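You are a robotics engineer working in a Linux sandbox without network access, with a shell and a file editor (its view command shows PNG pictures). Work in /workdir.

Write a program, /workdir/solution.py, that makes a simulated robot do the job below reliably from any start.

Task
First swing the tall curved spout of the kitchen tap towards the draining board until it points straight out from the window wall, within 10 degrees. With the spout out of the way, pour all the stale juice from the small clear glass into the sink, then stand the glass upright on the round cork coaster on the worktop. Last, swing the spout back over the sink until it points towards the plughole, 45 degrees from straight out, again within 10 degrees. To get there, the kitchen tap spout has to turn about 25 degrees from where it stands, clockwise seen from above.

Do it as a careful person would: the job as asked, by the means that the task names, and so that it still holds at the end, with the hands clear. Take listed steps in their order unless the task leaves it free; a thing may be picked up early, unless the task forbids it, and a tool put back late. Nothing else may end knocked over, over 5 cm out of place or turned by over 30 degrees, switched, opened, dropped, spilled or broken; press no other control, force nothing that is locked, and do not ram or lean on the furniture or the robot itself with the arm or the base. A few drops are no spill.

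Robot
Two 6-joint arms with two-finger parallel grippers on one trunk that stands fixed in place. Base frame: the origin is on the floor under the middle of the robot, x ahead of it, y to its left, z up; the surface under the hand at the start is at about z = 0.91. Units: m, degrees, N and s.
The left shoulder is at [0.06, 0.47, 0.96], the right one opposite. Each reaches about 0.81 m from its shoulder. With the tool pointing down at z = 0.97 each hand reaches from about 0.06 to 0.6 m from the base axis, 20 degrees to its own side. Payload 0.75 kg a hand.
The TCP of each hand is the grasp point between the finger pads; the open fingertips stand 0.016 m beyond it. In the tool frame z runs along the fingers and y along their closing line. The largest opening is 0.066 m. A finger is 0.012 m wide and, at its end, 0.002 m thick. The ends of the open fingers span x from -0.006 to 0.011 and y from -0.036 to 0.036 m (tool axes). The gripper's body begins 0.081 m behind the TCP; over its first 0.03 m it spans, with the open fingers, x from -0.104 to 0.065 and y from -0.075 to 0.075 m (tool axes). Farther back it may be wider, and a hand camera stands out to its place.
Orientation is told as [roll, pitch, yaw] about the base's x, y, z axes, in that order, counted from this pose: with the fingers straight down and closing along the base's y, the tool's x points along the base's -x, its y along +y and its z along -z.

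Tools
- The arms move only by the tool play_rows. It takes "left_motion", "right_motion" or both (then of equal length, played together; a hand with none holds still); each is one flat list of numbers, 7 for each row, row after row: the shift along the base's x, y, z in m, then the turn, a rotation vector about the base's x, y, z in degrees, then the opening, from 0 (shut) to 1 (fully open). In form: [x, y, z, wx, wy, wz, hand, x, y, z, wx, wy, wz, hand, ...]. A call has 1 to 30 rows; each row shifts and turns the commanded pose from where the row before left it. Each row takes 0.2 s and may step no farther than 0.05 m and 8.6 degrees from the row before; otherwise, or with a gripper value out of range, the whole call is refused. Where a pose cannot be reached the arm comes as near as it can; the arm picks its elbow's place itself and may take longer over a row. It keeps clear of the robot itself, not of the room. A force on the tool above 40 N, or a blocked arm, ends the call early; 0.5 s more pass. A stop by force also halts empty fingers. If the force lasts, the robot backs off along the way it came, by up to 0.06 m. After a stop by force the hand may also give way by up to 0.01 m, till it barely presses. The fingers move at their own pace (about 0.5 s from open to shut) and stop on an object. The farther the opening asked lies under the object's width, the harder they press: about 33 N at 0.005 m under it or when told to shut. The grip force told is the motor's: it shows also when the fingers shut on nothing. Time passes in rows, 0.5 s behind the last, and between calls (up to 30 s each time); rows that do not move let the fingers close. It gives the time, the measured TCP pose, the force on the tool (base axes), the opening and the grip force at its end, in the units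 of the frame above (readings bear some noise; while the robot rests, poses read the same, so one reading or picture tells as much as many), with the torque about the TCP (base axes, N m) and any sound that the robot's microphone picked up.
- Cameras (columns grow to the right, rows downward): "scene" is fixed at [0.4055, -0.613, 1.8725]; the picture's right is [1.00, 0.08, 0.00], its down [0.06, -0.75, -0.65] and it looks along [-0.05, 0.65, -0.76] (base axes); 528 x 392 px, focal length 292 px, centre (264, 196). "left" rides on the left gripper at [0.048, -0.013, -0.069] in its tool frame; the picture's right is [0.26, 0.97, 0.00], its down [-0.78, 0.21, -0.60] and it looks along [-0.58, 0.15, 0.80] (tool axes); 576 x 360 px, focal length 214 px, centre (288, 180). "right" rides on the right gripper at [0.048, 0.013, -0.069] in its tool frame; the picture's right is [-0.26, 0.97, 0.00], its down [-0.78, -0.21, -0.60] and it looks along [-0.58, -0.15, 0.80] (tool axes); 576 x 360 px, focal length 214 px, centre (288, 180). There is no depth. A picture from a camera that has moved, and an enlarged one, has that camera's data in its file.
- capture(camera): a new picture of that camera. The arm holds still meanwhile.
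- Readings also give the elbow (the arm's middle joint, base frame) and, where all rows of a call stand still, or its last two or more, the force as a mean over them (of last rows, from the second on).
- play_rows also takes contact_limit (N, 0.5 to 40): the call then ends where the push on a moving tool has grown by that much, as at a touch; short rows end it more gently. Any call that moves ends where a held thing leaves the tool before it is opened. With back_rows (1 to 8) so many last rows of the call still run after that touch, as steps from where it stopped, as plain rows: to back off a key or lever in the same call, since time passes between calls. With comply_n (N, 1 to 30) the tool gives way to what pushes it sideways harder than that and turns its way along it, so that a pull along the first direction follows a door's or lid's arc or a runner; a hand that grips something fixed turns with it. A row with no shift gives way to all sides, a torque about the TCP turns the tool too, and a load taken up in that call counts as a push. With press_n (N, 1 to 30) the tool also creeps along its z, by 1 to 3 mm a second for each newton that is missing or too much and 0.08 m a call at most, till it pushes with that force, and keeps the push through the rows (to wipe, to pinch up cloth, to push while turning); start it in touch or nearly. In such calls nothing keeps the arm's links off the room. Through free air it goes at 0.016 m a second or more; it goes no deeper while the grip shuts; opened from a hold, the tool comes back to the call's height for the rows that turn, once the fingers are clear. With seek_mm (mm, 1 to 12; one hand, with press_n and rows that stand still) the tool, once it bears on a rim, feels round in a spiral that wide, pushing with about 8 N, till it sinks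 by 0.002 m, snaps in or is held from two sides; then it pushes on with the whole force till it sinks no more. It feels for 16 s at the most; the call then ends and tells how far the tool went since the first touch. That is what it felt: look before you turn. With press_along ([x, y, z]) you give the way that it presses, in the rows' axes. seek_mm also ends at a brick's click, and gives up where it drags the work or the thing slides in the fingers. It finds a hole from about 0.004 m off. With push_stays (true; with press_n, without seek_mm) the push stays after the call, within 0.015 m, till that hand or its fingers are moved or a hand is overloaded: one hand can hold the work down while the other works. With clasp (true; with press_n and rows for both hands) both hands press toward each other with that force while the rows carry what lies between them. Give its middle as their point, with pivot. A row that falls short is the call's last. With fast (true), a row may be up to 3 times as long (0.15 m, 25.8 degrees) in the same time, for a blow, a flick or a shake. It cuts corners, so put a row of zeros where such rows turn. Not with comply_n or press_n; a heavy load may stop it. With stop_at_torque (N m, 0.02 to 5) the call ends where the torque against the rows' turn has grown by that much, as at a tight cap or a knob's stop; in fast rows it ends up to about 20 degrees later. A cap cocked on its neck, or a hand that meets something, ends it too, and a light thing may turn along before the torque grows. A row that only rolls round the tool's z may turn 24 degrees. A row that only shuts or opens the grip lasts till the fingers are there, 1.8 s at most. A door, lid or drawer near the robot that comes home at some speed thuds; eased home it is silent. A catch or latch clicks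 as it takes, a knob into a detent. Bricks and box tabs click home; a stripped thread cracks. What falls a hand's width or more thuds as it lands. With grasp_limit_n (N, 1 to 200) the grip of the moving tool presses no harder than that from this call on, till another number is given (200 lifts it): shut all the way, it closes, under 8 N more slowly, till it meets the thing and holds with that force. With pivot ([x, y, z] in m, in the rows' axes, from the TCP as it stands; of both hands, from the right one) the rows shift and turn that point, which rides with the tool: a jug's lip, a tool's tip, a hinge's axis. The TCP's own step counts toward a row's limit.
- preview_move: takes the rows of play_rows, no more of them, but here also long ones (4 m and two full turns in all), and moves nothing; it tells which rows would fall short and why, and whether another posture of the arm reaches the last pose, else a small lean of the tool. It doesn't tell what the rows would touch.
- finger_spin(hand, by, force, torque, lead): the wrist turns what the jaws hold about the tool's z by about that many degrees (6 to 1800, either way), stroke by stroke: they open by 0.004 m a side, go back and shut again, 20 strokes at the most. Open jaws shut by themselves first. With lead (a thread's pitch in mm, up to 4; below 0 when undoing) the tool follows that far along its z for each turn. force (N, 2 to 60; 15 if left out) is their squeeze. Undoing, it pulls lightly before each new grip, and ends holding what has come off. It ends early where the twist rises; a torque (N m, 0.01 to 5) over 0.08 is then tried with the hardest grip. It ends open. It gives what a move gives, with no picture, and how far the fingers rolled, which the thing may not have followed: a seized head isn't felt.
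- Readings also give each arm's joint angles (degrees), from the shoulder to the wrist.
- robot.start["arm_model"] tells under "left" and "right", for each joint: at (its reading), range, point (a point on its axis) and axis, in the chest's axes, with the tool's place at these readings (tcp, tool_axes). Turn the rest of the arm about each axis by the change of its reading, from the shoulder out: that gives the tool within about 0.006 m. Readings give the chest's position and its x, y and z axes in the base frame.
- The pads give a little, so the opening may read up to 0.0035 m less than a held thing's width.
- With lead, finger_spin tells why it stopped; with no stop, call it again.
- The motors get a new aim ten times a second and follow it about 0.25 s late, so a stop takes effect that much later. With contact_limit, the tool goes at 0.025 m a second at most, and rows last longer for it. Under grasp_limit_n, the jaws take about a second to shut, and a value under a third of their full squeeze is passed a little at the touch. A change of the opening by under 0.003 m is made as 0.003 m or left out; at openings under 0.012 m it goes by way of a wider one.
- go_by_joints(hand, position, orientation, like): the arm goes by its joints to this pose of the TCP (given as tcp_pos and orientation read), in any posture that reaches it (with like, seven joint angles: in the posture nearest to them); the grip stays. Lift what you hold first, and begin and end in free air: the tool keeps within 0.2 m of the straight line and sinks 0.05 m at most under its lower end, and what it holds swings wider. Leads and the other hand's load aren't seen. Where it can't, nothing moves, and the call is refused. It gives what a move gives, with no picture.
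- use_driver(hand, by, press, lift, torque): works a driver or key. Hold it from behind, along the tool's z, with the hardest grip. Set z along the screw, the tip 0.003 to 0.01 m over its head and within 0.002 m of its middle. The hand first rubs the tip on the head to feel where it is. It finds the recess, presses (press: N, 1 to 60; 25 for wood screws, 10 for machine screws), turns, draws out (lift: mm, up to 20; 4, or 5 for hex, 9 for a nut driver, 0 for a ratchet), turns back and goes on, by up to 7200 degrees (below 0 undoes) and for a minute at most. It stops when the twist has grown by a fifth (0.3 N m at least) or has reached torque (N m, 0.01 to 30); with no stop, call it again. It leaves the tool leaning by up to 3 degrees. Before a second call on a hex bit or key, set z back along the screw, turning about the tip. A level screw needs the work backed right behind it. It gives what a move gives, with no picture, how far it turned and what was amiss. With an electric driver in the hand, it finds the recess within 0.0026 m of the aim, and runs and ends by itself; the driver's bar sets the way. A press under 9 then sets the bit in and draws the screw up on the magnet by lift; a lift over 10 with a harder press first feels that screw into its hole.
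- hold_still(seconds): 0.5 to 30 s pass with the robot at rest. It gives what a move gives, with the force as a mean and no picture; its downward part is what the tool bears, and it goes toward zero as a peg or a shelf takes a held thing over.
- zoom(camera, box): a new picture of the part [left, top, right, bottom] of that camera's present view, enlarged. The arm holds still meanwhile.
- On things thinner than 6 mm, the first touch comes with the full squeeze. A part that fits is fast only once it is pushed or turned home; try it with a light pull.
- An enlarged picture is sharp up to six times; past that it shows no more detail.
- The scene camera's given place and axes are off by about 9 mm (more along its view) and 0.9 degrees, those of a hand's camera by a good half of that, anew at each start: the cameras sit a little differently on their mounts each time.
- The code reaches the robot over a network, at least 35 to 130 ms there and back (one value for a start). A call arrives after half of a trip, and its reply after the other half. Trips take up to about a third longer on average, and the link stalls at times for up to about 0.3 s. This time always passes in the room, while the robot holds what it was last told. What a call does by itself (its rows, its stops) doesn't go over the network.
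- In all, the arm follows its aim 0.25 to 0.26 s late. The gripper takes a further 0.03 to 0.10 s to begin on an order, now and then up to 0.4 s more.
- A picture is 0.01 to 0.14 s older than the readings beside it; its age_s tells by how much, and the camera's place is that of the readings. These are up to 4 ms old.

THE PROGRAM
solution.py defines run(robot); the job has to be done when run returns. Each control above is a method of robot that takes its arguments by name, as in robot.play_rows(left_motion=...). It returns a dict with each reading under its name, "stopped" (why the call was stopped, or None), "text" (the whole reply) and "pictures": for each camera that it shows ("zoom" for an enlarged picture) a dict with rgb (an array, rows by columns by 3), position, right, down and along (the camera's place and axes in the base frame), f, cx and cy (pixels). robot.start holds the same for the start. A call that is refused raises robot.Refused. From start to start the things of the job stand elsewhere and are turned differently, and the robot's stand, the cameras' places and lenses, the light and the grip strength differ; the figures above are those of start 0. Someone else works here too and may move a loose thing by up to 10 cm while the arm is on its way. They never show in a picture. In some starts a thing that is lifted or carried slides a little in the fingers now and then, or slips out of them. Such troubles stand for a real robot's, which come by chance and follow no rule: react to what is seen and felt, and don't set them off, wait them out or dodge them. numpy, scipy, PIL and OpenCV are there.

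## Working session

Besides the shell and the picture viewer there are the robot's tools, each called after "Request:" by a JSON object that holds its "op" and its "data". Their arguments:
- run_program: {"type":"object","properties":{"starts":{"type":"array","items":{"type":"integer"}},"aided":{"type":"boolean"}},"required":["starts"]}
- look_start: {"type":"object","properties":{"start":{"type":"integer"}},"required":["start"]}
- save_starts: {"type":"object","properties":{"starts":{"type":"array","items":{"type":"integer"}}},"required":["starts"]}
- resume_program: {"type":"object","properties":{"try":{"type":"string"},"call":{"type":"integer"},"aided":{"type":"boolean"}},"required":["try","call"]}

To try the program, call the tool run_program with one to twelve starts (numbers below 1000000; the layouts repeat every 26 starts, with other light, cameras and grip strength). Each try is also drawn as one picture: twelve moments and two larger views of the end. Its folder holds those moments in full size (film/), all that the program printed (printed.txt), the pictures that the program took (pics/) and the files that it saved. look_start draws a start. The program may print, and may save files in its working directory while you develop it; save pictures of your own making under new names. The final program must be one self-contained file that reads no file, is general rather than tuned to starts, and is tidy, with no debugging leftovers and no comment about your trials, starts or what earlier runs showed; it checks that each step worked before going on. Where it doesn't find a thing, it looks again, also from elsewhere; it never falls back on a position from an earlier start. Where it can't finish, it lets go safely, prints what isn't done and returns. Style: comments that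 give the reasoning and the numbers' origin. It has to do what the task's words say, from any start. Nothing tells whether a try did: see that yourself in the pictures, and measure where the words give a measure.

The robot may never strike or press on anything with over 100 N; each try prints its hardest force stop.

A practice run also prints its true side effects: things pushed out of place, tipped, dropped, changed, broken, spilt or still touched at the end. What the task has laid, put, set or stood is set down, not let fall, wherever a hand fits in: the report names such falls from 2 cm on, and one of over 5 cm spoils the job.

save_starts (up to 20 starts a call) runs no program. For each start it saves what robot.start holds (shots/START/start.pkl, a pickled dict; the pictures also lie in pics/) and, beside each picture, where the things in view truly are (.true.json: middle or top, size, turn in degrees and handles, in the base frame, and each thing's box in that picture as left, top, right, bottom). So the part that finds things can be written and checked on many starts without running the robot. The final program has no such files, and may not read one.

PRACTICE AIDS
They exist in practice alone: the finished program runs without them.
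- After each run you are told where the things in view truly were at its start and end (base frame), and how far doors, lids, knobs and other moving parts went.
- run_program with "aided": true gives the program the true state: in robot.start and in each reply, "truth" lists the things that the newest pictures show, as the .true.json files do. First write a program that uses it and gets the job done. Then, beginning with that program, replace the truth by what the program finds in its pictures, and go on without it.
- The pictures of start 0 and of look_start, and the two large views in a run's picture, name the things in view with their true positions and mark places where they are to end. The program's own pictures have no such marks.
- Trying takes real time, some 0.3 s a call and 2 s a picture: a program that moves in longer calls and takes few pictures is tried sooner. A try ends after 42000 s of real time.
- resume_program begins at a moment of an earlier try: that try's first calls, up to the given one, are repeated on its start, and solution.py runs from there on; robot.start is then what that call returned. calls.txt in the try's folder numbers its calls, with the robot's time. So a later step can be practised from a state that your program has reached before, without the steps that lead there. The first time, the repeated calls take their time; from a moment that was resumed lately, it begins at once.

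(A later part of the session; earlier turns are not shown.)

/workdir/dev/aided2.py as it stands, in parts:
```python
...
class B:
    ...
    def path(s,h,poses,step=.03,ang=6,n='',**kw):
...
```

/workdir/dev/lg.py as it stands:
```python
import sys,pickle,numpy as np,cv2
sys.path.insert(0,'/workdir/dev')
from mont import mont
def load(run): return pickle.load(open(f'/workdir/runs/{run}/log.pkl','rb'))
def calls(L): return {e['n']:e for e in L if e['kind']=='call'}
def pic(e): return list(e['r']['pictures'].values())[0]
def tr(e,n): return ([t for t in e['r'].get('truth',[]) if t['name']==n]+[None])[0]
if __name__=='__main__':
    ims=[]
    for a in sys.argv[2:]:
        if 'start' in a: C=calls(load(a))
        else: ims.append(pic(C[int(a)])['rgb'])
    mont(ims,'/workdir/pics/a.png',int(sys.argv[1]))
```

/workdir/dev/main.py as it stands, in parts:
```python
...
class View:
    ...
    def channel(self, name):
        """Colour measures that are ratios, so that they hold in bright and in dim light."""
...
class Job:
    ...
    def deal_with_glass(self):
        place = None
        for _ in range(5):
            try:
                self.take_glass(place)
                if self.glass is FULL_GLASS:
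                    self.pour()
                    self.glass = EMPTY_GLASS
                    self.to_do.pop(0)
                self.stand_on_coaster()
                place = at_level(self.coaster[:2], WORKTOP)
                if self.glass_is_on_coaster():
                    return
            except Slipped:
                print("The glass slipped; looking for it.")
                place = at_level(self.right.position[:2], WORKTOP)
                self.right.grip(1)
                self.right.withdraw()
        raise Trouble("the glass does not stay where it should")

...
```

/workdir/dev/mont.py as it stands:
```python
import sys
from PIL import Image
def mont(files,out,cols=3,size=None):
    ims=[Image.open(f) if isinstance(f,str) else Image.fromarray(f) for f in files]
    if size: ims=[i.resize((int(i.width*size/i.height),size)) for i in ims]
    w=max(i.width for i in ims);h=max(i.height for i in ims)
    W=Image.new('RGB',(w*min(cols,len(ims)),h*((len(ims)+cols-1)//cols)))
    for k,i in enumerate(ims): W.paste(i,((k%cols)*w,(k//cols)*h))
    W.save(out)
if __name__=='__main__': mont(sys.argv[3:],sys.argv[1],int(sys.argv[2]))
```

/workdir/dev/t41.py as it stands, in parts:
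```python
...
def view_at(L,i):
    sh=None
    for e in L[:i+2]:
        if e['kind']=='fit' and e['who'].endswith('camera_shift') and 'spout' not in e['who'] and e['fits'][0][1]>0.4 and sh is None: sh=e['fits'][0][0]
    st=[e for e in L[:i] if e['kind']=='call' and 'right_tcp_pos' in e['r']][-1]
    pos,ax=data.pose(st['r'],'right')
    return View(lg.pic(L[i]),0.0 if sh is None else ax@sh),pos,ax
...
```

Request:
{"op": "run_program", "data": {"starts": [5,9,12,13,14,17,18,19,20,22,23,24], "aided": true}}

```text
start 5: the program ran to its end; ended at 135 s after 86 calls; force stops 0; side effects: none; picture: runs/012_start5/film.png
truly, at the start (base frame, m): kitchen tap spout middle [0.696, 0.309, 1.279], turned to 25.0 degrees (shut 0.0, open 60.0); small glass middle [0.295, -0.153, 0.948], turned -19.0 degrees; kitchen sink top [0.56, 0.098, 0.748], turned -90.0 degrees; coaster middle [0.414, -0.381, 0.913], turned 52.0 degrees; cutlery top drawer middle [0.476, -0.458, 0.779], slid to 0.0 (shut 0.0, open 0.42); dish cloth middle [0.667, 0.489, 0.932], its own corners [[0.576, 0.519, 0.918], [0.657, 0.452, 0.918], [0.791, 0.464, 0.918], [0.705, 0.522, 0.957]], 28% lying open
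truly, at the end (base frame, m): kitchen tap spout middle [0.714, 0.284, 1.279], turned to 46.4 degrees (shut 0.0, open 60.0); small glass middle [0.412, -0.382, 0.954], turned -59.0 degrees; kitchen sink top [0.56, 0.098, 0.748], turned -90.0 degrees; coaster middle [0.414, -0.381, 0.913], turned 52.0 degrees; cutlery top drawer middle [0.476, -0.458, 0.779], slid to 0.0 (shut 0.0, open 0.42); dish cloth middle [0.667, 0.489, 0.932], its own corners [[0.576, 0.519, 0.918], [0.657, 0.452, 0.918], [0.791, 0.464, 0.918], [0.705, 0.522, 0.957]], 28% lying open
truly, parts that move: kitchen tap spout turns from 0 (shut) to 60 (open) degrees: 25 at the start, 3.3 to 46.4 on the way, 46.4 at the end; cutlery top drawer slides from 0 (shut) to 420 (open) mm: 0 at the start, 0 to 0 on the way, 0 at the end; kitchen tap lever turns from 0 (shut) to 40 (open) degrees: 0 at the start, 0 to 0 on the way, 0 at the end
Done: the juice is poured out, the glass is on the coaster and the spout is back over the sink.

start 9: the program ran to its end; ended at 119 s after 77 calls; force stops 0; side effects: none; picture: runs/012_start9/film.png
truly, at the start (base frame, m): kitchen tap spout middle [0.696, 0.309, 1.279], turned to 25.0 degrees (shut 0.0, open 60.0); small glass middle [0.312, -0.188, 0.948], turned 24.0 degrees; kitchen sink top [0.56, 0.098, 0.748], turned -90.0 degrees; coaster middle [0.411, -0.315, 0.913], turned 97.0 degrees; cutlery top drawer middle [0.476, -0.458, 0.779], slid to 0.0 (shut 0.0, open 0.42); dish cloth middle [0.667, 0.489, 0.932], its own corners [[0.576, 0.519, 0.918], [0.657, 0.452, 0.918], [0.791, 0.464, 0.918], [0.705, 0.522, 0.957]], 28% lying open
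truly, at the end (base frame, m): kitchen tap spout middle [0.712, 0.286, 1.279], turned to 44.6 degrees (shut 0.0, open 60.0); small glass middle [0.42, -0.312, 0.954], turned 2.0 degrees; kitchen sink top [0.56, 0.098, 0.748], turned -90.0 degrees; coaster middle [0.411, -0.315, 0.913], turned 97.0 degrees; cutlery top drawer middle [0.476, -0.458, 0.779], slid to 0.0 (shut 0.0, open 0.42)
truly, parts that move: kitchen tap spout turns from 0 (shut) to 60 (open) degrees: 25 at the start, 3.3 to 44.6 on the way, 44.6 at the end; cutlery top drawer slides from 0 (shut) to 420 (open) mm: 0 at the start, 0 to 0 on the way, 0 at the end; kitchen tap lever turns from 0 (shut) to 40 (open) degrees: 0 at the start, 0 to 0 on the way, 0 at the end
Done: the juice is poured out, the glass is on the coaster and the spout is back over the sink.

start 12: the program ran to its end; ended at 128 s after 89 calls; force stops 0; side effects: none; picture: runs/012_start12/film.png
truly, at the start (base frame, m): kitchen tap spout middle [0.696, 0.309, 1.279], turned to 25.0 degrees (shut 0.0, open 60.0); small glass middle [0.304, -0.086, 0.948], turned 158.0 degrees; kitchen sink top [0.56, 0.098, 0.748], turned -90.0 degrees; coaster middle [0.473, -0.238, 0.913], turned 147.0 degrees; cutlery top drawer middle [0.476, -0.458, 0.779], slid to 0.0 (shut 0.0, open 0.42); dish cloth middle [0.667, 0.489, 0.932], its own corners [[0.576, 0.519, 0.918], [0.657, 0.452, 0.918], [0.791, 0.464, 0.918], [0.705, 0.522, 0.957]], 28% lying open
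truly, at the end (base frame, m): kitchen tap spout middle [0.71, 0.288, 1.279], turned to 42.8 degrees (shut 0.0, open 60.0); small glass middle [0.463, -0.24, 0.954], turned 130.0 degrees; kitchen sink top [0.56, 0.098, 0.748], turned -90.0 degrees; coaster middle [0.473, -0.238, 0.913], turned 147.0 degrees; cutlery top drawer middle [0.476, -0.458, 0.779], slid to 0.0 (shut 0.0, open 0.42); dish cloth middle [0.667, 0.489, 0.932], its own corners [[0.576, 0.519, 0.918], [0.657, 0.452, 0.918], [0.791, 0.464, 0.918], [0.705, 0.522, 0.957]], 28% lying open
truly, parts that move: kitchen tap spout turns from 0 (shut) to 60 (open) degrees: 25 at the start, 0.8 to 42.8 on the way, 42.8 at the end; cutlery top drawer slides from 0 (shut) to 420 (open) mm: 0 at the start, 0 to 0 on the way, 0 at the end; kitchen tap lever turns from 0 (shut) to 40 (open) degrees: 0 at the start, 0 to 0 on the way, 0 at the end; cutlery second drawer slides from 0 (shut) to 420 (open) mm: 0 at the start, 0 to 0 on the way, 0 at the end
Done: the juice is poured out, the glass is on the coaster and the spout is back over the sink.

start 13: the program ran to its end; ended at 233 s after 184 calls; force stops 0; side effects: none; picture: runs/012_start13/film.png
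truly, at the start (base frame, m): kitchen tap spout middle [0.696, 0.309, 1.279], turned to 25.0 degrees (shut 0.0, open 60.0); small glass middle [0.308, -0.228, 0.948], turned 74.0 degrees; kitchen sink top [0.56, 0.098, 0.748], turned -90.0 degrees; coaster middle [0.451, -0.217, 0.913], turned 134.0 degrees; cutlery top drawer middle [0.476, -0.458, 0.779], slid to 0.0 (shut 0.0, open 0.42); dish cloth middle [0.667, 0.489, 0.932], its own corners [[0.576, 0.519, 0.918], [0.657, 0.452, 0.918], [0.791, 0.464, 0.918], [0.705, 0.522, 0.957]], 28% lying open
truly, at the end (base frame, m): kitchen tap spout middle [0.713, 0.286, 1.279], turned to 45.0 degrees (shut 0.0, open 60.0); small glass middle [0.469, -0.216, 0.954], turned 59.0 degrees; kitchen sink top [0.56, 0.098, 0.748], turned -90.0 degrees; coaster middle [0.474, -0.21, 0.913], turned 140.0 degrees; cutlery top drawer middle [0.476, -0.458, 0.779], slid to 0.0 (shut 0.0, open 0.42); dish cloth middle [0.667, 0.489, 0.932], its own corners [[0.576, 0.519, 0.918], [0.657, 0.452, 0.918], [0.791, 0.464, 0.918], [0.705, 0.522, 0.957]], 28% lying open
truly, parts that move: kitchen tap spout turns from 0 (shut) to 60 (open) degrees: 25 at the start, 2.8 to 45 on the way, 45 at the end; cutlery top drawer slides from 0 (shut) to 420 (open) mm: 0 at the start, 0 to 0 on the way, 0 at the end; kitchen tap lever turns from 0 (shut) to 40 (open) degrees: 0 at the start, 0 to 0 on the way, 0 at the end; cutlery second drawer slides from 0 (shut) to 420 (open) mm: 0 at the start, 0 to 0 on the way, 0 at the end
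Done: the juice is poured out, the glass is on the coaster and the spout is back over the sink.

start 14: the program ran to its end; ended at 129 s after 87 calls; force stops 0; side effects: none; picture: runs/012_start14/film.png
truly, at the start (base frame, m): kitchen tap spout middle [0.696, 0.309, 1.279], turned to 25.0 degrees (shut 0.0, open 60.0); small glass middle [0.317, -0.207, 0.948], turned -19.0 degrees; kitchen sink top [0.56, 0.098, 0.748], turned -90.0 degrees; coaster middle [0.399, -0.321, 0.913], turned -164.0 degrees; cutlery top drawer middle [0.476, -0.458, 0.779], slid to 0.0 (shut 0.0, open 0.42); dish cloth middle [0.667, 0.489, 0.932], its own corners [[0.576, 0.519, 0.918], [0.657, 0.452, 0.918], [0.791, 0.464, 0.918], [0.705, 0.522, 0.957]], 28% lying open
truly, at the end (base frame, m): kitchen tap spout middle [0.713, 0.285, 1.279], turned to 45.1 degrees (shut 0.0, open 60.0); small glass middle [0.389, -0.324, 0.954], turned -42.0 degrees; kitchen sink top [0.56, 0.098, 0.748], turned -90.0 degrees; coaster middle [0.399, -0.321, 0.913], turned -164.0 degrees; cutlery top drawer middle [0.476, -0.458, 0.779], slid to 0.0 (shut 0.0, open 0.42)
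truly, parts that move: kitchen tap spout turns from 0 (shut) to 60 (open) degrees: 25 at the start, 1.4 to 45.1 on the way, 45.1 at the end; cutlery top drawer slides from 0 (shut) to 420 (open) mm: 0 at the start, 0 to 0 on the way, 0 at the end; kitchen tap lever turns from 0 (shut) to 40 (open) degrees: 0 at the start, 0 to 0 on the way, 0 at the end
Done: the juice is poured out, the glass is on the coaster and the spout is back over the sink.

start 17: the program ran to its end; ended at 121 s after 77 calls; force stops 0; side effects: none; picture: runs/012_start17/film.png
truly, at the start (base frame, m): kitchen tap spout middle [0.696, 0.309, 1.279], turned to 25.0 degrees (shut 0.0, open 60.0); small glass middle [0.29, -0.104, 0.948], turned -84.0 degrees; kitchen sink top [0.56, 0.098, 0.748], turned -90.0 degrees; coaster middle [0.432, -0.285, 0.913], turned 148.0 degrees; cutlery top drawer middle [0.476, -0.458, 0.779], slid to 0.0 (shut 0.0, open 0.42); dish cloth middle [0.667, 0.489, 0.932], its own corners [[0.576, 0.519, 0.918], [0.657, 0.452, 0.918], [0.791, 0.464, 0.918], [0.705, 0.522, 0.957]], 28% lying open
truly, at the end (base frame, m): kitchen tap spout middle [0.711, 0.287, 1.279], turned to 43.4 degrees (shut 0.0, open 60.0); small glass middle [0.433, -0.285, 0.954], turned -128.0 degrees; kitchen sink top [0.56, 0.098, 0.748], turned -90.0 degrees; coaster middle [0.432, -0.285, 0.913], turned 148.0 degrees; cutlery top drawer middle [0.476, -0.458, 0.779], slid to 0.0 (shut 0.0, open 0.42); dish cloth middle [0.667, 0.489, 0.932], its own corners [[0.576, 0.519, 0.918], [0.657, 0.452, 0.918], [0.791, 0.464, 0.918], [0.705, 0.522, 0.957]], 28% lying open
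truly, parts that move: kitchen tap spout turns from 0 (shut) to 60 (open) degrees: 25 at the start, 0.7 to 43.4 on the way, 43.4 at the end; cutlery top drawer slides from 0 (shut) to 420 (open) mm: 0 at the start, 0 to 0 on the way, 0 at the end; kitchen tap lever turns from 0 (shut) to 40 (open) degrees: 0 at the start, 0 to 0 on the way, 0 at the end
Done: the juice is poured out, the glass is on the coaster and the spout is back over the sink.

start 18: the program ran to its end; ended at 132 s after 99 calls; force stops 0; side effects: none; picture: runs/012_start18/film.png
truly, at the start (base frame, m): kitchen tap spout middle [0.696, 0.309, 1.279], turned to 25.0 degrees (shut 0.0, open 60.0); small glass middle [0.344, -0.235, 0.948], turned 128.0 degrees; kitchen sink top [0.56, 0.098, 0.748], turned -90.0 degrees; coaster middle [0.503, -0.274, 0.913], turned -66.0 degrees; cutlery top drawer middle [0.476, -0.458, 0.779], slid to 0.0 (shut 0.0, open 0.42); dish cloth middle [0.667, 0.489, 0.932], its own corners [[0.576, 0.519, 0.918], [0.657, 0.452, 0.918], [0.791, 0.464, 0.918], [0.705, 0.522, 0.957]], 28% lying open
truly, at the end (base frame, m): kitchen tap spout middle [0.688, 0.34, 1.279], turned to 3.4 degrees (shut 0.0, open 60.0); small glass middle [0.343, -0.237, 0.948], turned 125.0 degrees; kitchen sink top [0.56, 0.098, 0.748], turned -90.0 degrees; coaster middle [0.503, -0.274, 0.913], turned -66.0 degrees; cutlery top drawer middle [0.476, -0.458, 0.779], slid to 0.0 (shut 0.0, open 0.42); dish cloth middle [0.667, 0.489, 0.932], its own corners [[0.576, 0.519, 0.918], [0.657, 0.452, 0.918], [0.791, 0.464, 0.918], [0.705, 0.522, 0.957]], 28% lying open
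truly, parts that move: kitchen tap spout turns from 0 (shut) to 60 (open) degrees: 25 at the start, 3.4 to 25 on the way, 3.4 at the end; cutlery top drawer slides from 0 (shut) to 420 (open) mm: 0 at the start, 0 to 0 on the way, 0 at the end; kitchen tap lever turns from 0 (shut) to 40 (open) degrees: 0 at the start, 0 to 0 on the way, 0 at the end
Stopped: the coaster does not show beside the glass. Not done: stand the glass on the coaster; swing the spout back.

start 19: the program ran to its end; ended at 129 s after 81 calls; force stops 0; side effects: none; picture: runs/012_start19/film.png
truly, at the start (base frame, m): kitchen tap spout middle [0.696, 0.309, 1.279], turned to 25.0 degrees (shut 0.0, open 60.0); small glass middle [0.38, -0.194, 0.948], turned 117.0 degrees; kitchen sink top [0.56, 0.098, 0.748], turned -90.0 degrees; coaster middle [0.386, -0.371, 0.913], turned 10.0 degrees; cutlery top drawer middle [0.476, -0.458, 0.779], slid to 0.0 (shut 0.0, open 0.42); dish cloth middle [0.667, 0.489, 0.932], its own corners [[0.576, 0.519, 0.918], [0.657, 0.452, 0.918], [0.791, 0.464, 0.918], [0.705, 0.522, 0.957]], 28% lying open
truly, at the end (base frame, m): kitchen tap spout middle [0.71, 0.289, 1.279], turned to 42.1 degrees (shut 0.0, open 60.0); small glass middle [0.391, -0.37, 0.954], turned 92.0 degrees; kitchen sink top [0.56, 0.098, 0.748], turned -90.0 degrees; coaster middle [0.386, -0.371, 0.913], turned 10.0 degrees; cutlery top drawer middle [0.476, -0.458, 0.779], slid to 0.0 (shut 0.0, open 0.42); dish cloth middle [0.667, 0.489, 0.932], its own corners [[0.576, 0.519, 0.918], [0.657, 0.452, 0.918], [0.791, 0.464, 0.918], [0.705, 0.522, 0.957]], 28% lying open
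truly, parts that move: kitchen tap spout turns from 0 (shut) to 60 (open) degrees: 25 at the start, 0.6 to 42.1 on the way, 42.1 at the end; cutlery top drawer slides from 0 (shut) to 420 (open) mm: 0 at the start, 0 to 0 on the way, 0 at the end; kitchen tap lever turns from 0 (shut) to 40 (open) degrees: 0 at the start, 0 to 0 on the way, 0 at the end
Done: the juice is poured out, the glass is on the coaster and the spout is back over the sink.

start 20: the program ran to its end; ended at 150 s after 101 calls; force stops 0; side effects: none; picture: runs/012_start20/film.png
truly, at the start (base frame, m): kitchen tap spout middle [0.696, 0.309, 1.279], turned to 25.0 degrees (shut 0.0, open 60.0); small glass middle [0.313, -0.245, 0.948], turned -83.0 degrees; kitchen sink top [0.56, 0.098, 0.748], turned -90.0 degrees; coaster middle [0.434, -0.31, 0.913], turned 130.0 degrees; cutlery top drawer middle [0.476, -0.458, 0.779], slid to 0.0 (shut 0.0, open 0.42); dish cloth middle [0.667, 0.489, 0.932], its own corners [[0.576, 0.519, 0.918], [0.657, 0.452, 0.918], [0.791, 0.464, 0.918], [0.705, 0.522, 0.957]], 28% lying open
truly, at the end (base frame, m): kitchen tap spout middle [0.705, 0.294, 1.279], turned to 37.5 degrees (shut 0.0, open 60.0); small glass middle [0.431, -0.312, 0.954], turned -100.0 degrees; kitchen sink top [0.56, 0.098, 0.748], turned -90.0 degrees; coaster middle [0.434, -0.31, 0.913], turned 130.0 degrees; cutlery top drawer middle [0.476, -0.458, 0.779], slid to 0.0 (shut 0.0, open 0.42); dish cloth middle [0.667, 0.489, 0.932], its own corners [[0.576, 0.519, 0.918], [0.657, 0.452, 0.918], [0.791, 0.464, 0.918], [0.705, 0.522, 0.957]], 28% lying open
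truly, parts that move: kitchen tap spout turns from 0 (shut) to 60 (open) degrees: 25 at the start, 0.3 to 44.5 on the way, 37.5 at the end; cutlery top drawer slides from 0 (shut) to 420 (open) mm: 0 at the start, 0 to 0 on the way, 0 at the end; kitchen tap lever turns from 0 (shut) to 40 (open) degrees: 0 at the start, 0 to 0 on the way, 0 at the end; cutlery second drawer slides from 0 (shut) to 420 (open) mm: 0 at the start, 0 to 0 on the way, 0 at the end
Done: the juice is poured out, the glass is on the coaster and the spout is back over the sink.

start 22: the program ran to its end; ended at 135 s after 90 calls; force stops 0; side effects: none; picture: runs/012_start22/film.png
truly, at the start (base frame, m): kitchen tap spout middle [0.696, 0.309, 1.279], turned to 25.0 degrees (shut 0.0, open 60.0); small glass middle [0.325, -0.08, 0.948], turned -173.0 degrees; kitchen sink top [0.56, 0.098, 0.748], turned -90.0 degrees; coaster middle [0.5, -0.36, 0.913], turned 121.0 degrees; cutlery top drawer middle [0.476, -0.458, 0.779], slid to 0.0 (shut 0.0, open 0.42); dish cloth middle [0.667, 0.489, 0.932], its own corners [[0.576, 0.519, 0.918], [0.657, 0.452, 0.918], [0.791, 0.464, 0.918], [0.705, 0.522, 0.957]], 28% lying open
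truly, at the end (base frame, m): kitchen tap spout middle [0.711, 0.287, 1.279], turned to 43.2 degrees (shut 0.0, open 60.0); small glass middle [0.502, -0.358, 0.954], turned 139.0 degrees; kitchen sink top [0.56, 0.098, 0.748], turned -90.0 degrees; coaster middle [0.5, -0.36, 0.913], turned 121.0 degrees; cutlery top drawer middle [0.476, -0.458, 0.779], slid to 0.0 (shut 0.0, open 0.42); dish cloth middle [0.667, 0.489, 0.932], its own corners [[0.576, 0.519, 0.918], [0.657, 0.452, 0.918], [0.791, 0.464, 0.918], [0.705, 0.522, 0.957]], 28% lying open
truly, parts that move: kitchen tap spout turns from 0 (shut) to 60 (open) degrees: 25 at the start, -1.4 to 43.2 on the way, 43.2 at the end; cutlery top drawer slides from 0 (shut) to 420 (open) mm: 0 at the start, 0 to 0 on the way, 0 at the end; kitchen tap lever turns from 0 (shut) to 40 (open) degrees: 0 at the start, 0 to 0 on the way, 0 at the end; cutlery second drawer slides from 0 (shut) to 420 (open) mm: 0 at the start, 0 to 0 on the way, 0 at the end
Done: the juice is poured out, the glass is on the coaster and the spout is back over the sink.

start 23: the program ran to its end; ended at 130 s after 85 calls; force stops 0; side effects: none; picture: runs/012_start23/film.png
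truly, at the start (base frame, m): kitchen tap spout middle [0.696, 0.309, 1.279], turned to 25.0 degrees (shut 0.0, open 60.0); small glass middle [0.315, -0.218, 0.948], turned -125.0 degrees; kitchen sink top [0.56, 0.098, 0.748], turned -90.0 degrees; coaster middle [0.414, -0.237, 0.913], turned -18.0 degrees; cutlery top drawer middle [0.476, -0.458, 0.779], slid to 0.0 (shut 0.0, open 0.42); dish cloth middle [0.667, 0.489, 0.932], its own corners [[0.576, 0.519, 0.918], [0.657, 0.452, 0.918], [0.791, 0.464, 0.918], [0.705, 0.522, 0.957]], 28% lying open
truly, at the end (base frame, m): kitchen tap spout middle [0.71, 0.288, 1.279], turned to 42.8 degrees (shut 0.0, open 60.0); small glass middle [0.412, -0.238, 0.954], turned -134.0 degrees; kitchen sink top [0.56, 0.098, 0.748], turned -90.0 degrees; coaster middle [0.414, -0.237, 0.913], turned -18.0 degrees; cutlery top drawer middle [0.476, -0.458, 0.779], slid to 0.0 (shut 0.0, open 0.42); dish cloth middle [0.667, 0.489, 0.932], its own corners [[0.576, 0.519, 0.918], [0.657, 0.452, 0.918], [0.791, 0.464, 0.918], [0.705, 0.522, 0.957]], 28% lying open
truly, parts that move: kitchen tap spout turns from 0 (shut) to 60 (open) degrees: 25 at the start, 0.2 to 42.8 on the way, 42.8 at the end; cutlery top drawer slides from 0 (shut) to 420 (open) mm: 0 at the start, 0 to 0 on the way, 0 at the end; kitchen tap lever turns from 0 (shut) to 40 (open) degrees: 0 at the start, 0 to 0 on the way, 0 at the end; cutlery second drawer slides from 0 (shut) to 420 (open) mm: 0 at the start, 0 to 0 on the way, 0 at the end
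Done: the juice is poured out, the glass is on the coaster and the spout is back over the sink.

start 24: the program ran to its end; ended at 169 s after 115 calls; force stops 0; side effects: none; picture: runs/012_start24/film.png
truly, at the start (base frame, m): kitchen tap spout middle [0.696, 0.309, 1.279], turned to 25.0 degrees (shut 0.0, open 60.0); small glass middle [0.303, -0.205, 0.948], turned -42.0 degrees; kitchen sink top [0.56, 0.098, 0.748], turned -90.0 degrees; coaster middle [0.368, -0.398, 0.913], turned 25.0 degrees; cutlery top drawer middle [0.476, -0.458, 0.779], slid to 0.0 (shut 0.0, open 0.42); dish cloth middle [0.667, 0.489, 0.932], its own corners [[0.576, 0.519, 0.918], [0.657, 0.452, 0.918], [0.791, 0.464, 0.918], [0.705, 0.522, 0.957]], 28% lying open
truly, at the end (base frame, m): kitchen tap spout middle [0.71, 0.288, 1.279], turned to 42.5 degrees (shut 0.0, open 60.0); small glass middle [0.365, -0.399, 0.954], turned -94.0 degrees; kitchen sink top [0.56, 0.098, 0.748], turned -90.0 degrees; coaster middle [0.368, -0.398, 0.913], turned 25.0 degrees; cutlery top drawer middle [0.476, -0.458, 0.779], slid to 0.0 (shut 0.0, open 0.42); dish cloth middle [0.667, 0.489, 0.932], its own corners [[0.576, 0.519, 0.918], [0.657, 0.452, 0.918], [0.791, 0.464, 0.918], [0.705, 0.522, 0.957]], 28% lying open
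truly, parts that move: kitchen tap spout turns from 0 (shut) to 60 (open) degrees: 25 at the start, -0.3 to 42.5 on the way, 42.5 at the end; cutlery top drawer slides from 0 (shut) to 420 (open) mm: 0 at the start, 0 to 0 on the way, 0 at the end; kitchen tap lever turns from 0 (shut) to 40 (open) degrees: 0 at the start, 0 to 0 on the way, 0 at the end; cutlery second drawer slides from 0 (shut) to 420 (open) mm: 0 at the start, 0 to 0 on the way, 0 at the end
The glass slipped; looking for it.
Done: the juice is poured out, the glass is on the coaster and the spout is back over the sink.
```

```bash
cd /workdir && sh(){ sed 's/stand_on_coaster/soc/; s/take_glass\///; s/find\/fits//; s/ q\[.*\] / /' | cut -c1-150; }; echo 18; grep -A1 -E 'stand_on_coaster/look' runs/012_start18/log.txt | grep -v '^--' | sh;  echo 13; awk '/stand_on_coaster/{p=1} p' runs/012_start13/log.txt | grep -A1 -E 'capture|zoom|grip r' | grep -v '^--' | grep -v close_in | sh | head -90
```

```text
18
49 capture right soc/look G[0.433, -0.232, 0.994] tilt1 z0.956 C[0.503, -0.274]
     fit  [0.471, -0.2751, 0.9158, -0.9321, -0.3441, 0.04] 0.13 (0.11) 0.8s
53 capture right soc/look G[0.385, -0.237, 0.994] tilt1 z0.956 C[0.503, -0.274]
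     fit  [0.4517, -0.2794, 0.9189, 1.273, -1.273, 0.04] 0.15 (0.15) 0.8s
58 capture right soc/look G[0.426, -0.373, 0.989] tilt1 z0.951 C[0.503, -0.274]
     fit  [0.5024, -0.282, 0.9113, 2.5, 3.7, 0.04] 0.27 (0.21) 0.8s
61 capture right soc/look G[0.423, -0.244, 0.99] tilt1 z0.952 C[0.503, -0.274]
     fit  [0.4847, -0.2747, 0.9097, -1.9, 2.5, 0.04] 0.18 (0.11) 0.8s
65 capture right soc/look G[0.386, -0.232, 0.986] tilt1 z0.947 C[0.503, -0.274]
     fit  [0.4804, -0.2768, 0.9087, -2.4, 2.1, 0.04] 0.30 (0.18) 0.8s
67 capture right soc/look G[0.393, -0.241, 0.986] tilt1 z0.948 C[0.503, -0.274]
     fit  [0.4746, -0.2757, 0.9108, -5.1, 2.3, 0.04] 0.19 (0.15) 0.7s
72 capture right soc/look G[0.426, -0.374, 0.988] tilt1 z0.95 C[0.503, -0.274]
     fit  [0.5041, -0.2786, 0.9106, 1.5, 2.7, 0.04] 0.34 (0.22) 0.8s
75 capture right soc/look G[0.423, -0.239, 0.989] tilt1 z0.951 C[0.503, -0.274]
     fit  [0.4869, -0.275, 0.9099, 1.3926, 2.4, 0.04] 0.20 (0.14) 0.7s
13
57 capture right soc/look G[0.346, -0.238, 0.963] tilt29 z0.911 C[0.451, -0.217]
     fit  [0.4489, -0.2146, 0.9129, -3.2, 0.4308, 0.04] 0.42 (0.40) 0.8s
60 capture right soc/look G[0.341, -0.22, 0.956] tilt29 z0.903 C[0.451, -0.217]
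     fit  [0.452, -0.2146, 0.9128, -2.6, 0.1963, 0.04] 0.63 (0.44) 0.7s
70 t98.7 soc/set_down/grip r n3 d[0, 0, 0] at[455, -213, 979] F[0, 2, -6] o65.8 g0  
71 t100.5 soc/set_down/withdraw r n6 d[-42, -27, 50] at[417, -239, 1031] F[13, 8, 0] o65.8 g0  
74 zoom scene glass_is_on_coaster/enlarged G[0.401, -0.253, 0.948] tilt0 z0.91 C[0.474, -0.21]
     fit  [0.4759, -0.2303, 0.916, 0.0, 0.0, 0.04] 0.62 (0.00) 0.1s
75 capture right glass_is_on_coaster/look G[0.401, -0.253, 0.948] tilt0 z0.91 C[0.474, -0.21]
76 zoom right glass_is_on_coaster/enlarged G[0.401, -0.253, 0.948] tilt0 z0.91 C[0.474, -0.21]
     fit  [0.4648, -0.2222, 0.9084, -1.9, -0.1742, 0.04] 0.22 (0.12) 0.4s
78 zoom scene glass_is_on_coaster/enlarged G[0.401, -0.253, 0.948] tilt0 z0.91 C[0.474, -0.21]
     fit  [0.4759, -0.2303, 0.916, 0.0, 0.0, 0.04] 0.61 (0.00) 0.1s
79 capture right glass_is_on_coaster/look G[0.401, -0.253, 0.948] tilt0 z0.91 C[0.474, -0.21]
80 zoom right glass_is_on_coaster/enlarged G[0.401, -0.253, 0.948] tilt0 z0.91 C[0.474, -0.21]
     fit  [0.4772, -0.2193, 0.9135, -3.0, -0.7674, 0.04] 0.65 (0.00) 0.4s
82 zoom scene glass_is_on_coaster/enlarged G[0.401, -0.253, 0.948] tilt0 z0.91 C[0.474, -0.21]
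     fit  [0.4759, -0.2303, 0.916, 0.0, 0.0, 0.04] 0.61 (0.00) 0.1s
83 capture right glass_is_on_coaster/look G[0.401, -0.253, 0.948] tilt0 z0.91 C[0.474, -0.21]
84 zoom right glass_is_on_coaster/enlarged G[0.401, -0.253, 0.948] tilt0 z0.91 C[0.474, -0.21]
     fit  [0.4577, -0.2305, 0.9141, -0.9929, -0.3169, 0.04] 0.22 (0.14) 0.4s
86 zoom scene glass_is_on_coaster/enlarged G[0.401, -0.253, 0.948] tilt0 z0.91 C[0.474, -0.21]
     fit  [0.4759, -0.2303, 0.916, 0.0, 0.0, 0.04] 0.61 (0.00) 0.1s
87 capture right glass_is_on_coaster/look G[0.401, -0.253, 0.948] tilt0 z0.91 C[0.474, -0.21]
88 zoom right glass_is_on_coaster/enlarged G[0.401, -0.253, 0.948] tilt0 z0.91 C[0.474, -0.21]
     fit  [0.3806, -0.286, 0.916, 0.0, 0.0, 0.04] 0.00 (0.00) 0.3s
90 capture right survey_glass/look G[0.401, -0.253, 0.948] tilt0 z0.91 C[0.474, -0.21]
     fit survey_glass/fits [0.4058, -0.2557, 0.9037, 0.0011, 0.1033, 0.04] 0.50 (0.00) 0.8s
92 capture right survey_glass/look G[0.401, -0.253, 0.948] tilt0 z0.91 C[0.474, -0.21]
     fit survey_glass/fits [0.4058, -0.2558, 0.9017, -0.0656, -0.725, 0.04] 0.59 (0.00) 0.8s
104 t131.8 lift/grip r n3 d[0, 0, 0] at[401, -248, 946] F[-9, -5, 2] o52.5 g33  
105 t133.7 lift r n6 d[0, 0, 41] at[402, -249, 972] F[2, 0, -13] o52.5 g33  
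108 capture right soc/look G[0.368, -0.201, 0.995] tilt1 z0.957 C[0.474, -0.21]
     fit  [0.4735, -0.2078, 0.9131, -1.8, 0.3773, 0.04] 0.44 (0.00) 0.9s
110 capture right soc/look G[0.389, -0.189, 0.994] tilt1 z0.956 C[0.474, -0.21]
     fit  [0.4637, -0.2065, 0.9172, -1.8, -1.0, 0.04] 0.42 (0.25) 0.9s
125 t156.2 soc/set_down/grip r n3 d[0, 0, 0] at[450, -214, 950] F[-3, 0, -3] o66.0 g0  
126 t158.0 soc/set_down/withdraw r n6 d[-42, -27, 50] at[412, -239, 997] F[14, 8, -2] o66.0 g0  
129 zoom scene glass_is_on_coaster/enlarged G[0.454, -0.217, 0.954] tilt0 z0.916 C[0.474, -0.21]
     fit  [0.476, -0.2303, 0.916, 0.0, 0.0, 0.04] 0.55 (0.00) 0.1s
132 capture right survey_glass/look G[0.454, -0.217, 0.954] tilt0 z0.916 C[0.474, -0.21]
     fit survey_glass/fits [0.4572, -0.2206, 0.9106, -2.5, -1.8, 0.04] 0.65 (0.00) 0.8s
143 t176.2 lift/grip r n3 d[0, 0, 0] at[453, -213, 953] F[-8, -6, 1] o52.5 g33  
144 t177.8 lift r n5 d[0, 0, 34] at[453, -213, 968] F[0, 1, -12] o52.5 g32  
148 capture right soc/look G[0.38, -0.191, 0.991] tilt1 z0.953 C[0.474, -0.21]
     fit  [0.4767, -0.2081, 0.912, -0.7711, 0.4445, 0.04] 0.46 (0.44) 0.8s
164 t201.3 soc/set_down/grip r n3 d[0, 0, 0] at[469, -213, 952] F[-2, -3, -2] o65.8 g0  
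165 t203.1 soc/set_down/withdraw r n6 d[-42, -27, 50] at[430, -237, 996] F[15, 8, 0] o65.8 g0  
168 zoom scene glass_is_on_coaster/enlarged G[0.469, -0.216, 0.954] tilt0 z0.916 C[0.474, -0.21]
     fit  [0.4762, -0.2305, 0.916, 0.0, 0.0, 0.04] 0.58 (0.00) 0.1s
170 zoom scene swing_spout/see_spout/enlarged S2.8
     fit see_spout/find_tap [0.7915, 0.3547, 1.2013, 0.7898] 0.64 (0.00) 0.3s
172 capture left swing_spout/range_spout/look S2.8
     fit range_spout/sight_spout [0.5795, 0.3449, 1.213, -7.4, 0.0, 0.0] 0.51 (0.00) 0.2s
174 capture left swing_spout/range_spout/look S2.8
     fit range_spout/sight_spout [0.5795, 0.3572, 1.1927, -3.7, 0.0, 0.0] 0.55 (0.00) 0.2s
176 capture left swing_spout/grip_spout/look S2.8
     fit grip_spout/sight_spout [0.5614, 0.3531, 1.2074, -5.2, 0.0, 0.0] 0.48 (0.00) 0.2s
184 zoom scene swing_spout/see_spout/enlarged S45.0
     fit see_spout/find_tap [0.7915, 0.3547, 1.2013, 44.6] 0.51 (0.00) 0.3s
```

```bash
cd /workdir && sh(){ sed 's/stand_on_coaster/soc/; s/take_glass\///; s/find\/fits//; s/ q\[.*\] / /' | cut -c1-170; }; awk '/^(4[0-9]|[56][0-9]|7[0-2]) /{p=1} /^73 /{exit} p' runs/012_start13/log.txt | sh; python dev/ov.py 3 012_start18 49 53 58 61 65 72 012_start13 56 57 60; python dev/lg.py 3 012_start18 49 53 58 61 65 72 012_start13 57 60 74
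```

```text
40 t44.0 close_in r n3 d[15, 15, 1] at[309, -226, 947] F[-9, -9, 1] o66.0 g0  
41 t45.4 lift/grip r n3 d[0, 0, 0] at[309, -224, 948] F[-7, -6, 0] o52.2 g33  
42 t47.0 lift r n5 d[0, 0, 39] at[310, -225, 974] F[3, 2, -14] o52.2 g33  
43 t48.0 lift r n2 d[-1, 1, 13] at[308, -222, 986] F[2, 4, -12] o52.2 g33  
44 t50.4 pour/carry r n8 d[56, 74, 1] at[366, -151, 1000] F[-9, -12, -3] o53.2 g32  
45 t52.6 pour/carry r n8 d[55, 76, -13] at[423, -74, 996] F[-8, -13, 4] o53.2 g32  
46 t54.8 pour/carry r n8 d[54, 73, -9] at[475, -3, 970] F[-14, -17, -4] o53.0 g32  
47 t55.8 pour/carry r n2 d[2, 2, 17] at[478, 0, 978] F[-10, -12, -6] o53.0 g32  
48 t56.6 pour/carry r n1 d[-1, -1, 9] at[480, 2, 980] F[13, 13, 0] o53.0 g32  
49 t63.3 pour/tip r n30 d[5, 21, 59] at[486, 28, 1031] F[19, 17, -3] o53.0 g32  
50 t67.7 pour/tip r n19 d[13, -23, 55] at[499, 5, 1101] F[10, 10, 1] o52.5 g30  
51 t70.7 pour r n12 d[0, 0, 0] at[499, 4, 1100] F[9, 8, 0] o52.5 g30  
52 t76.1 pour/tip r n24 d[-22, -5, -113] at[477, -5, 980] F[17, 17, 0] o52.0 g28  
53 capture right pour/juice_is_left/look G[0.454, -0.032, 0.952] tilt34 z0.898 C[0.451, -0.217]
54 t78.6 soc/carry r n8 d[-36, -70, 8] at[440, -72, 990] F[16, 16, -2] o52.0 g28  
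55 t80.9 soc/carry r n8 d[-34, -73, -3] at[405, -146, 994] F[12, 12, 0] o52.0 g28  
56 t83.2 soc/carry r n8 d[-35, -69, -7] at[370, -215, 993] F[12, 11, 0] o52.0 g27  
57 capture right soc/look G[0.346, -0.238, 0.963] tilt29 z0.911 C[0.451, -0.217]
     fit  [0.4489, -0.2146, 0.9129, -3.2, 0.4308, 0.04] 0.42 (0.40) 0.8s
58 t85.1 soc/carry r n2 d[-5, 19, -6] at[362, -202, 995] F[-9, -8, 0] o52.0 g28  
59 t85.9 soc/carry r n1 d[3, 6, -8] at[364, -197, 986] F[-10, -9, -2] o52.0 g28  
60 capture right soc/look G[0.341, -0.22, 0.956] tilt29 z0.903 C[0.451, -0.217]
     fit  [0.452, -0.2146, 0.9128, -2.6, 0.1963, 0.04] 0.63 (0.44) 0.7s
     fit held_foot [-0.0133, 0.0027, 4.8] 0.26 (0.23) 0.1s
61 t89.2 soc/set_down/carry r n8 d[88, -18, 1] at[451, -211, 987] F[-9, -5, -2] o51.7 g28  
62 t90.2 soc/set_down/lower r n2 d[1, -4, -4] at[454, -212, 987] F[-4, 0, 5] o51.7 g28  
63 t91.2 soc/set_down/lower r n2 d[0, 0, -4] at[455, -212, 986] F[-1, 2, 8] o51.7 g28  
64 t92.3 soc/set_down/lower r n2 d[0, 0, -4] at[456, -212, 984] F[0, 1, 9] o51.7 g28  
65 t93.3 soc/set_down/lower r n2 d[0, 0, -4] at[457, -212, 983] F[2, 2, 12] o51.7 g28  
66 t94.3 soc/set_down/lower r n2 d[0, 0, -4] at[458, -211, 982] F[2, 3, 13] o51.7 g28  
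67 t95.3 soc/set_down/lower r n2 d[0, 0, -4] at[459, -210, 982] F[5, 6, 14] o51.7 g27  
68 t96.3 soc/set_down/lower r n2 d[0, 0, -4] at[460, -210, 982] F[5, 4, 17] o51.7 g28  
69 t97.3 soc/set_down/lower r n2 d[0, 0, 28] at[455, -213, 979] F[1, 0, -7] o51.7 g27  
70 t98.7 soc/set_down/grip r n3 d[0, 0, 0] at[455, -213, 979] F[0, 2, -6] o65.8 g0  
71 t100.5 soc/set_down/withdraw r n6 d[-42, -27, 50] at[417, -239, 1031] F[13, 8, 0] o65.8 g0  
72 t102.0 soc/set_down/withdraw r n3 d[0, 0, 19] at[413, -242, 1057] F[-12, -8, -7] o65.8 g0  Traceback (most recent call last):
  File "/workdir/dev/ov.py", line 30, in <module>
    else: ims.append(overlay(run,int(a))[0])
                     ~~~~~~~^^^^^^^^^^^^
  File "/workdir/dev/ov.py", line 7, in overlay
    p=lg.pic(L[i]); cam=L[i]['kw']['camera']; shift=0.0
  File "/workdir/dev/lg.py", line 6, in pic
    def pic(e): return list(e['r']['pictures'].values())[0]
                       ~~~~~~~~~~~~~~~~~~~~~~~~~~~~~~~~~^^^
IndexError: list index out of range
```

View /workdir/pics/a.png

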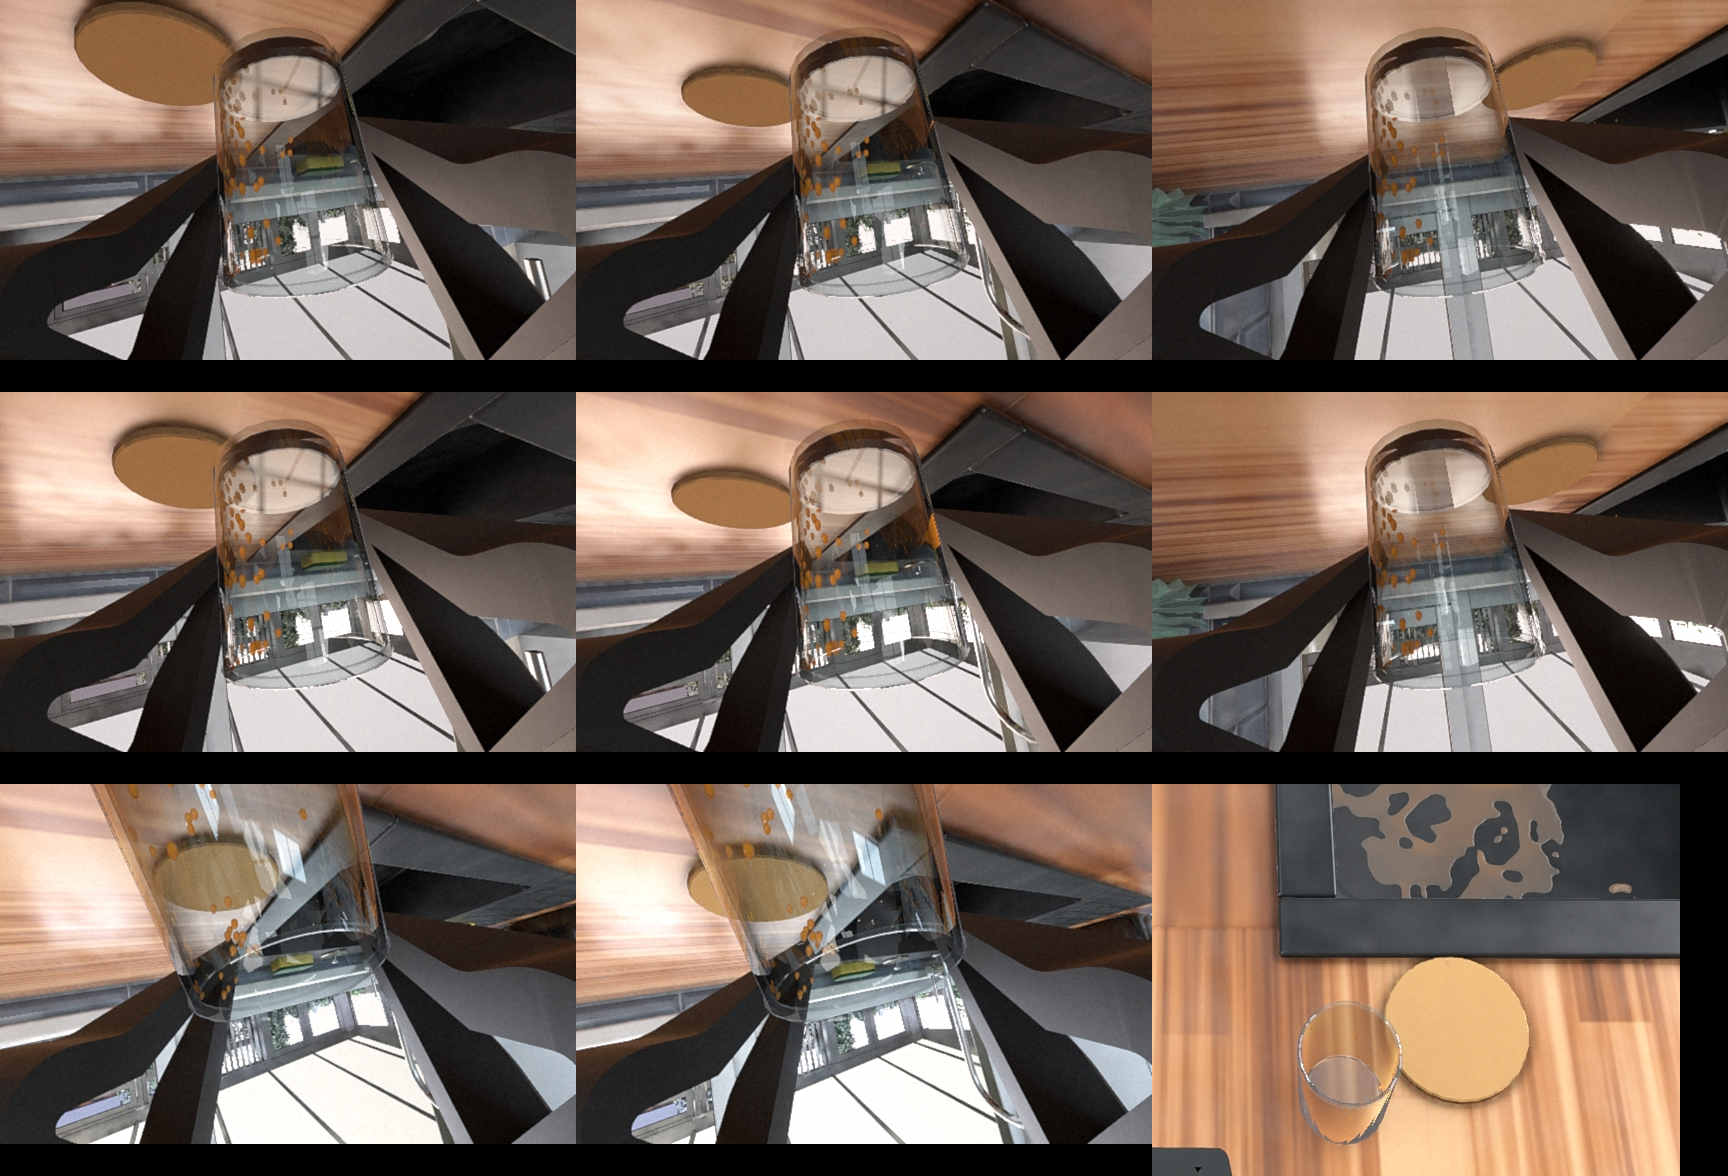

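```bash
cd /workdir && cat > dev/t44.py <<'E'
import sys; sys.path.insert(0,'/workdir/dev')
from main import *
import lg
from t41 import view_at
np.set_printoptions(suppress=True,precision=2,linewidth=200)
for run,n,pts in (('012_start18',49,[(150,55),(100,50),(60,80),(120,115),(150,3),(60,20)]),('012_start18',58,[(400,75),(440,100),(420,30)]),('012_start13',60,[(125,95),(170,95),(90,95)])):
    L=lg.load(run); i=[k for k,e in enumerate(L) if e['kind']=='call' and e['n']==n][0]
    v,_,_=view_at(L,i)
    for x,y in pts: print(run,n,(x,y),v.rgb[y-2:y+3,x-2:x+3].mean((0,1)).round(),[round(float(v.channel(c)[y-2:y+3,x-2:x+3].mean()),2) for c in('cork','warm','juice')])
E
python dev/t44.py; sh(){ sed 's/stand_on_coaster/soc/; s/take_glass\///; s/find\/fits//; s/ q\[.*\] / /' | cut -c1-190; }; echo 24; awk '/lift\/grip/{p=1} p' runs/012_start24/log.txt | grep -v -E 'close_in r|lower' | head -42 | sh
```

```text
012_start18 49 (150, 55) [145.  99.  61.] [0.41, 0.4, 0.54]
012_start18 49 (100, 50) [146. 100.  61.] [0.41, 0.4, 0.54]
012_start18 49 (60, 80) [241. 215. 197.] [0.27, 0.17, 0.45]
012_start18 49 (120, 115) [230. 195. 172.] [0.33, 0.24, 0.45]
012_start18 49 (150, 3) [71. 49. 31.] [0.37, 0.4, 0.51]
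012_start18 49 (60, 20) [205. 168. 148.] [0.29, 0.26, 0.45]
012_start18 58 (400, 75) [152. 106.  65.] [0.42, 0.4, 0.54]
012_start18 58 (440, 100) [114.  70.  47.] [0.3, 0.4, 0.53]
012_start18 58 (420, 30) [162. 122.  92.] [0.37, 0.4, 0.45]
012_start13 60 (125, 95) [198. 154. 101.] [0.5, 0.4, 0.47]
012_start13 60 (170, 95) [130. 104.  69.] [0.5, 0.4, 0.45]
012_start13 60 (90, 95) [254. 239. 221.] [0.26, 0.13, 0.45]
24
38 t47.6 lift/grip r n3 d[0, 0, 0] at[303, -200, 949] F[6, 5, 6] o53.0 g27  
39 t49.4 lift r n5 d[0, 0, 38] at[300, -202, 972] F[0, 1, -13] o53.0 g29  
40 t50.4 lift r n2 d[4, 2, 15] at[302, -200, 984] F[0, 2, -10] o53.0 g28  
41 t52.6 pour/carry r n8 d[56, 69, 3] at[335, -163, 997] F[5, 3, 3] o0.0 g21 stopped in row 5 (right hand): the held thing left the tool; the commanded pose is now the measured one 
42 t55.3 grip r n3 d[0, 0, 0] at[335, -163, 997] F[0, -3, -1] o66.0 g0  
43 t57.1 withdraw r n6 d[-33, -37, 50] at[303, -198, 1044] F[7, 10, 1] o66.0 g0  
44 t58.4 withdraw r n3 d[0, 0, 6] at[300, -202, 1053] F[-6, -10, -7] o66.0 g0  
45 t59.9 survey_glass r n4 d[-42, -46, -3] at[261, -244, 1050] F[8, 8, 4] o66.0 g0  
46 capture right survey_glass/look G[0.308, -0.199, 0.948] tilt0 z0.91 C[0.368, -0.398]
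     fit survey_glass/fits [0.3131, -0.1979, 0.8936, -4.2, 2.1, 0.0438] 0.38 (0.00) 0.7s
47 t61.7 survey_glass r n2 d[-26, -38, -10] at[234, -280, 1042] F[6, 8, 4] o66.0 g0  
48 capture right survey_glass/look G[0.308, -0.199, 0.948] tilt0 z0.91 C[0.368, -0.398]
     fit survey_glass/fits [0.3148, -0.196, 0.9058, -1.8, -0.915, 0.01] 0.40 (0.00) 0.7s
50 capture right close_in/look G[0.308, -0.199, 0.948] tilt0 z0.91 C[0.368, -0.398]
     fit close_in/ [0.3121, -0.1949, 0.9061, -0.8731, 1.5, 0.0378] 0.51 (0.00) 0.3s
53 capture right close_in/look G[0.308, -0.199, 0.948] tilt0 z0.91 C[0.368, -0.398]
     fit close_in/ [0.3089, -0.1966, 0.9102, -0.7672, -0.9362, 0.0282] 0.51 (0.00) 0.3s
56 capture right close_in/look G[0.308, -0.199, 0.948] tilt0 z0.91 C[0.368, -0.398]
     fit close_in/ [0.3084, -0.1971, 0.9107, -0.3986, -1.4294, 0.0286] 0.50 (0.00) 0.3s
58 capture right close_in/look G[0.308, -0.199, 0.948] tilt0 z0.91 C[0.368, -0.398]
     fit close_in/ [0.3066, -0.1979, 0.9108, -0.855, -0.46, 0.0278] 0.46 (0.00) 0.3s
63 t76.1 lift/grip r n3 d[0, 0, 0] at[307, -198, 948] F[7, 8, 0] o53.2 g28  
64 t77.7 lift r n5 d[0, 0, 39] at[306, -202, 975] F[2, -1, -12] o53.0 g28  
65 t78.7 lift r n2 d[1, 4, 12] at[307, -199, 988] F[1, 1, -12] o53.0 g28  
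66 t81.0 pour/carry r n8 d[54, 69, -1] at[359, -132, 994] F[-8, -11, -5] o53.0 g28  
67 t83.2 pour/carry r n8 d[57, 70, -7] at[417, -61, 986] F[-9, -13, -5] o53.0 g28  
68 t85.4 pour/carry r n8 d[54, 68, 1] at[471, 9, 983] F[-13, -17, -5] o53.0 g28  
69 t92.1 pour/tip r n30 d[6, 23, 56] at[479, 39, 1018] F[19, 16, -2] o52.2 g25  
70 t96.6 pour/tip r n19 d[13, -23, 55] at[494, 15, 1094] F[7, 7, 2] o51.0 g27  
71 t99.8 pour r n12 d[0, 0, 0] at[494, 15, 1093] F[3, 3, -2] o51.0 g28  
72 t105.2 pour/tip r n24 d[-23, -8, -106] at[470, 4, 969] F[17, 20, 0] o51.0 g28  
73 capture right pour/juice_is_left/look G[0.469, -0.002, 0.969] tilt4 z0.929 C[0.368, -0.398]
74 t107.6 soc/carry r n8 d[-36, -75, 18] at[432, -69, 995] F[14, 14, 0] o51.0 g28  
75 t109.8 soc/carry r n8 d[-34, -78, -8] at[398, -148, 995] F[11, 12, 0] o51.0 g27  
76 t112.0 soc/carry r n8 d[-36, -74, -8] at[361, -220, 994] F[10, 10, 1] o51.0 g28  
77 t114.2 soc/carry r n8 d[-36, -77, -6] at[326, -298, 993] F[11, 8, 0] o51.0 g27  
78 t116.5 soc/carry r n8 d[-36, -75, -6] at[289, -373, 989] F[9, 6, 2] o51.0 g28  
79 capture right soc/look G[0.286, -0.377, 0.988] tilt2 z0.949 C[0.368, -0.398]
     fit  [0.3664, -0.3982, 0.9179, -0.2266, -0.5784, 0.04] 0.34 (0.26) 0.8s
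80 t118.4 soc/carry r n2 d[2, 16, -2] at[288, -360, 985] F[-6, -4, -1] o51.0 g28  
81 capture right soc/look G[0.285, -0.363, 0.984] tilt2 z0.945 C[0.368, -0.398]
     fit  [0.3674, -0.3972, 0.9173, -1.2307, -0.6538, 0.04] 0.44 (0.00) 0.8s
```

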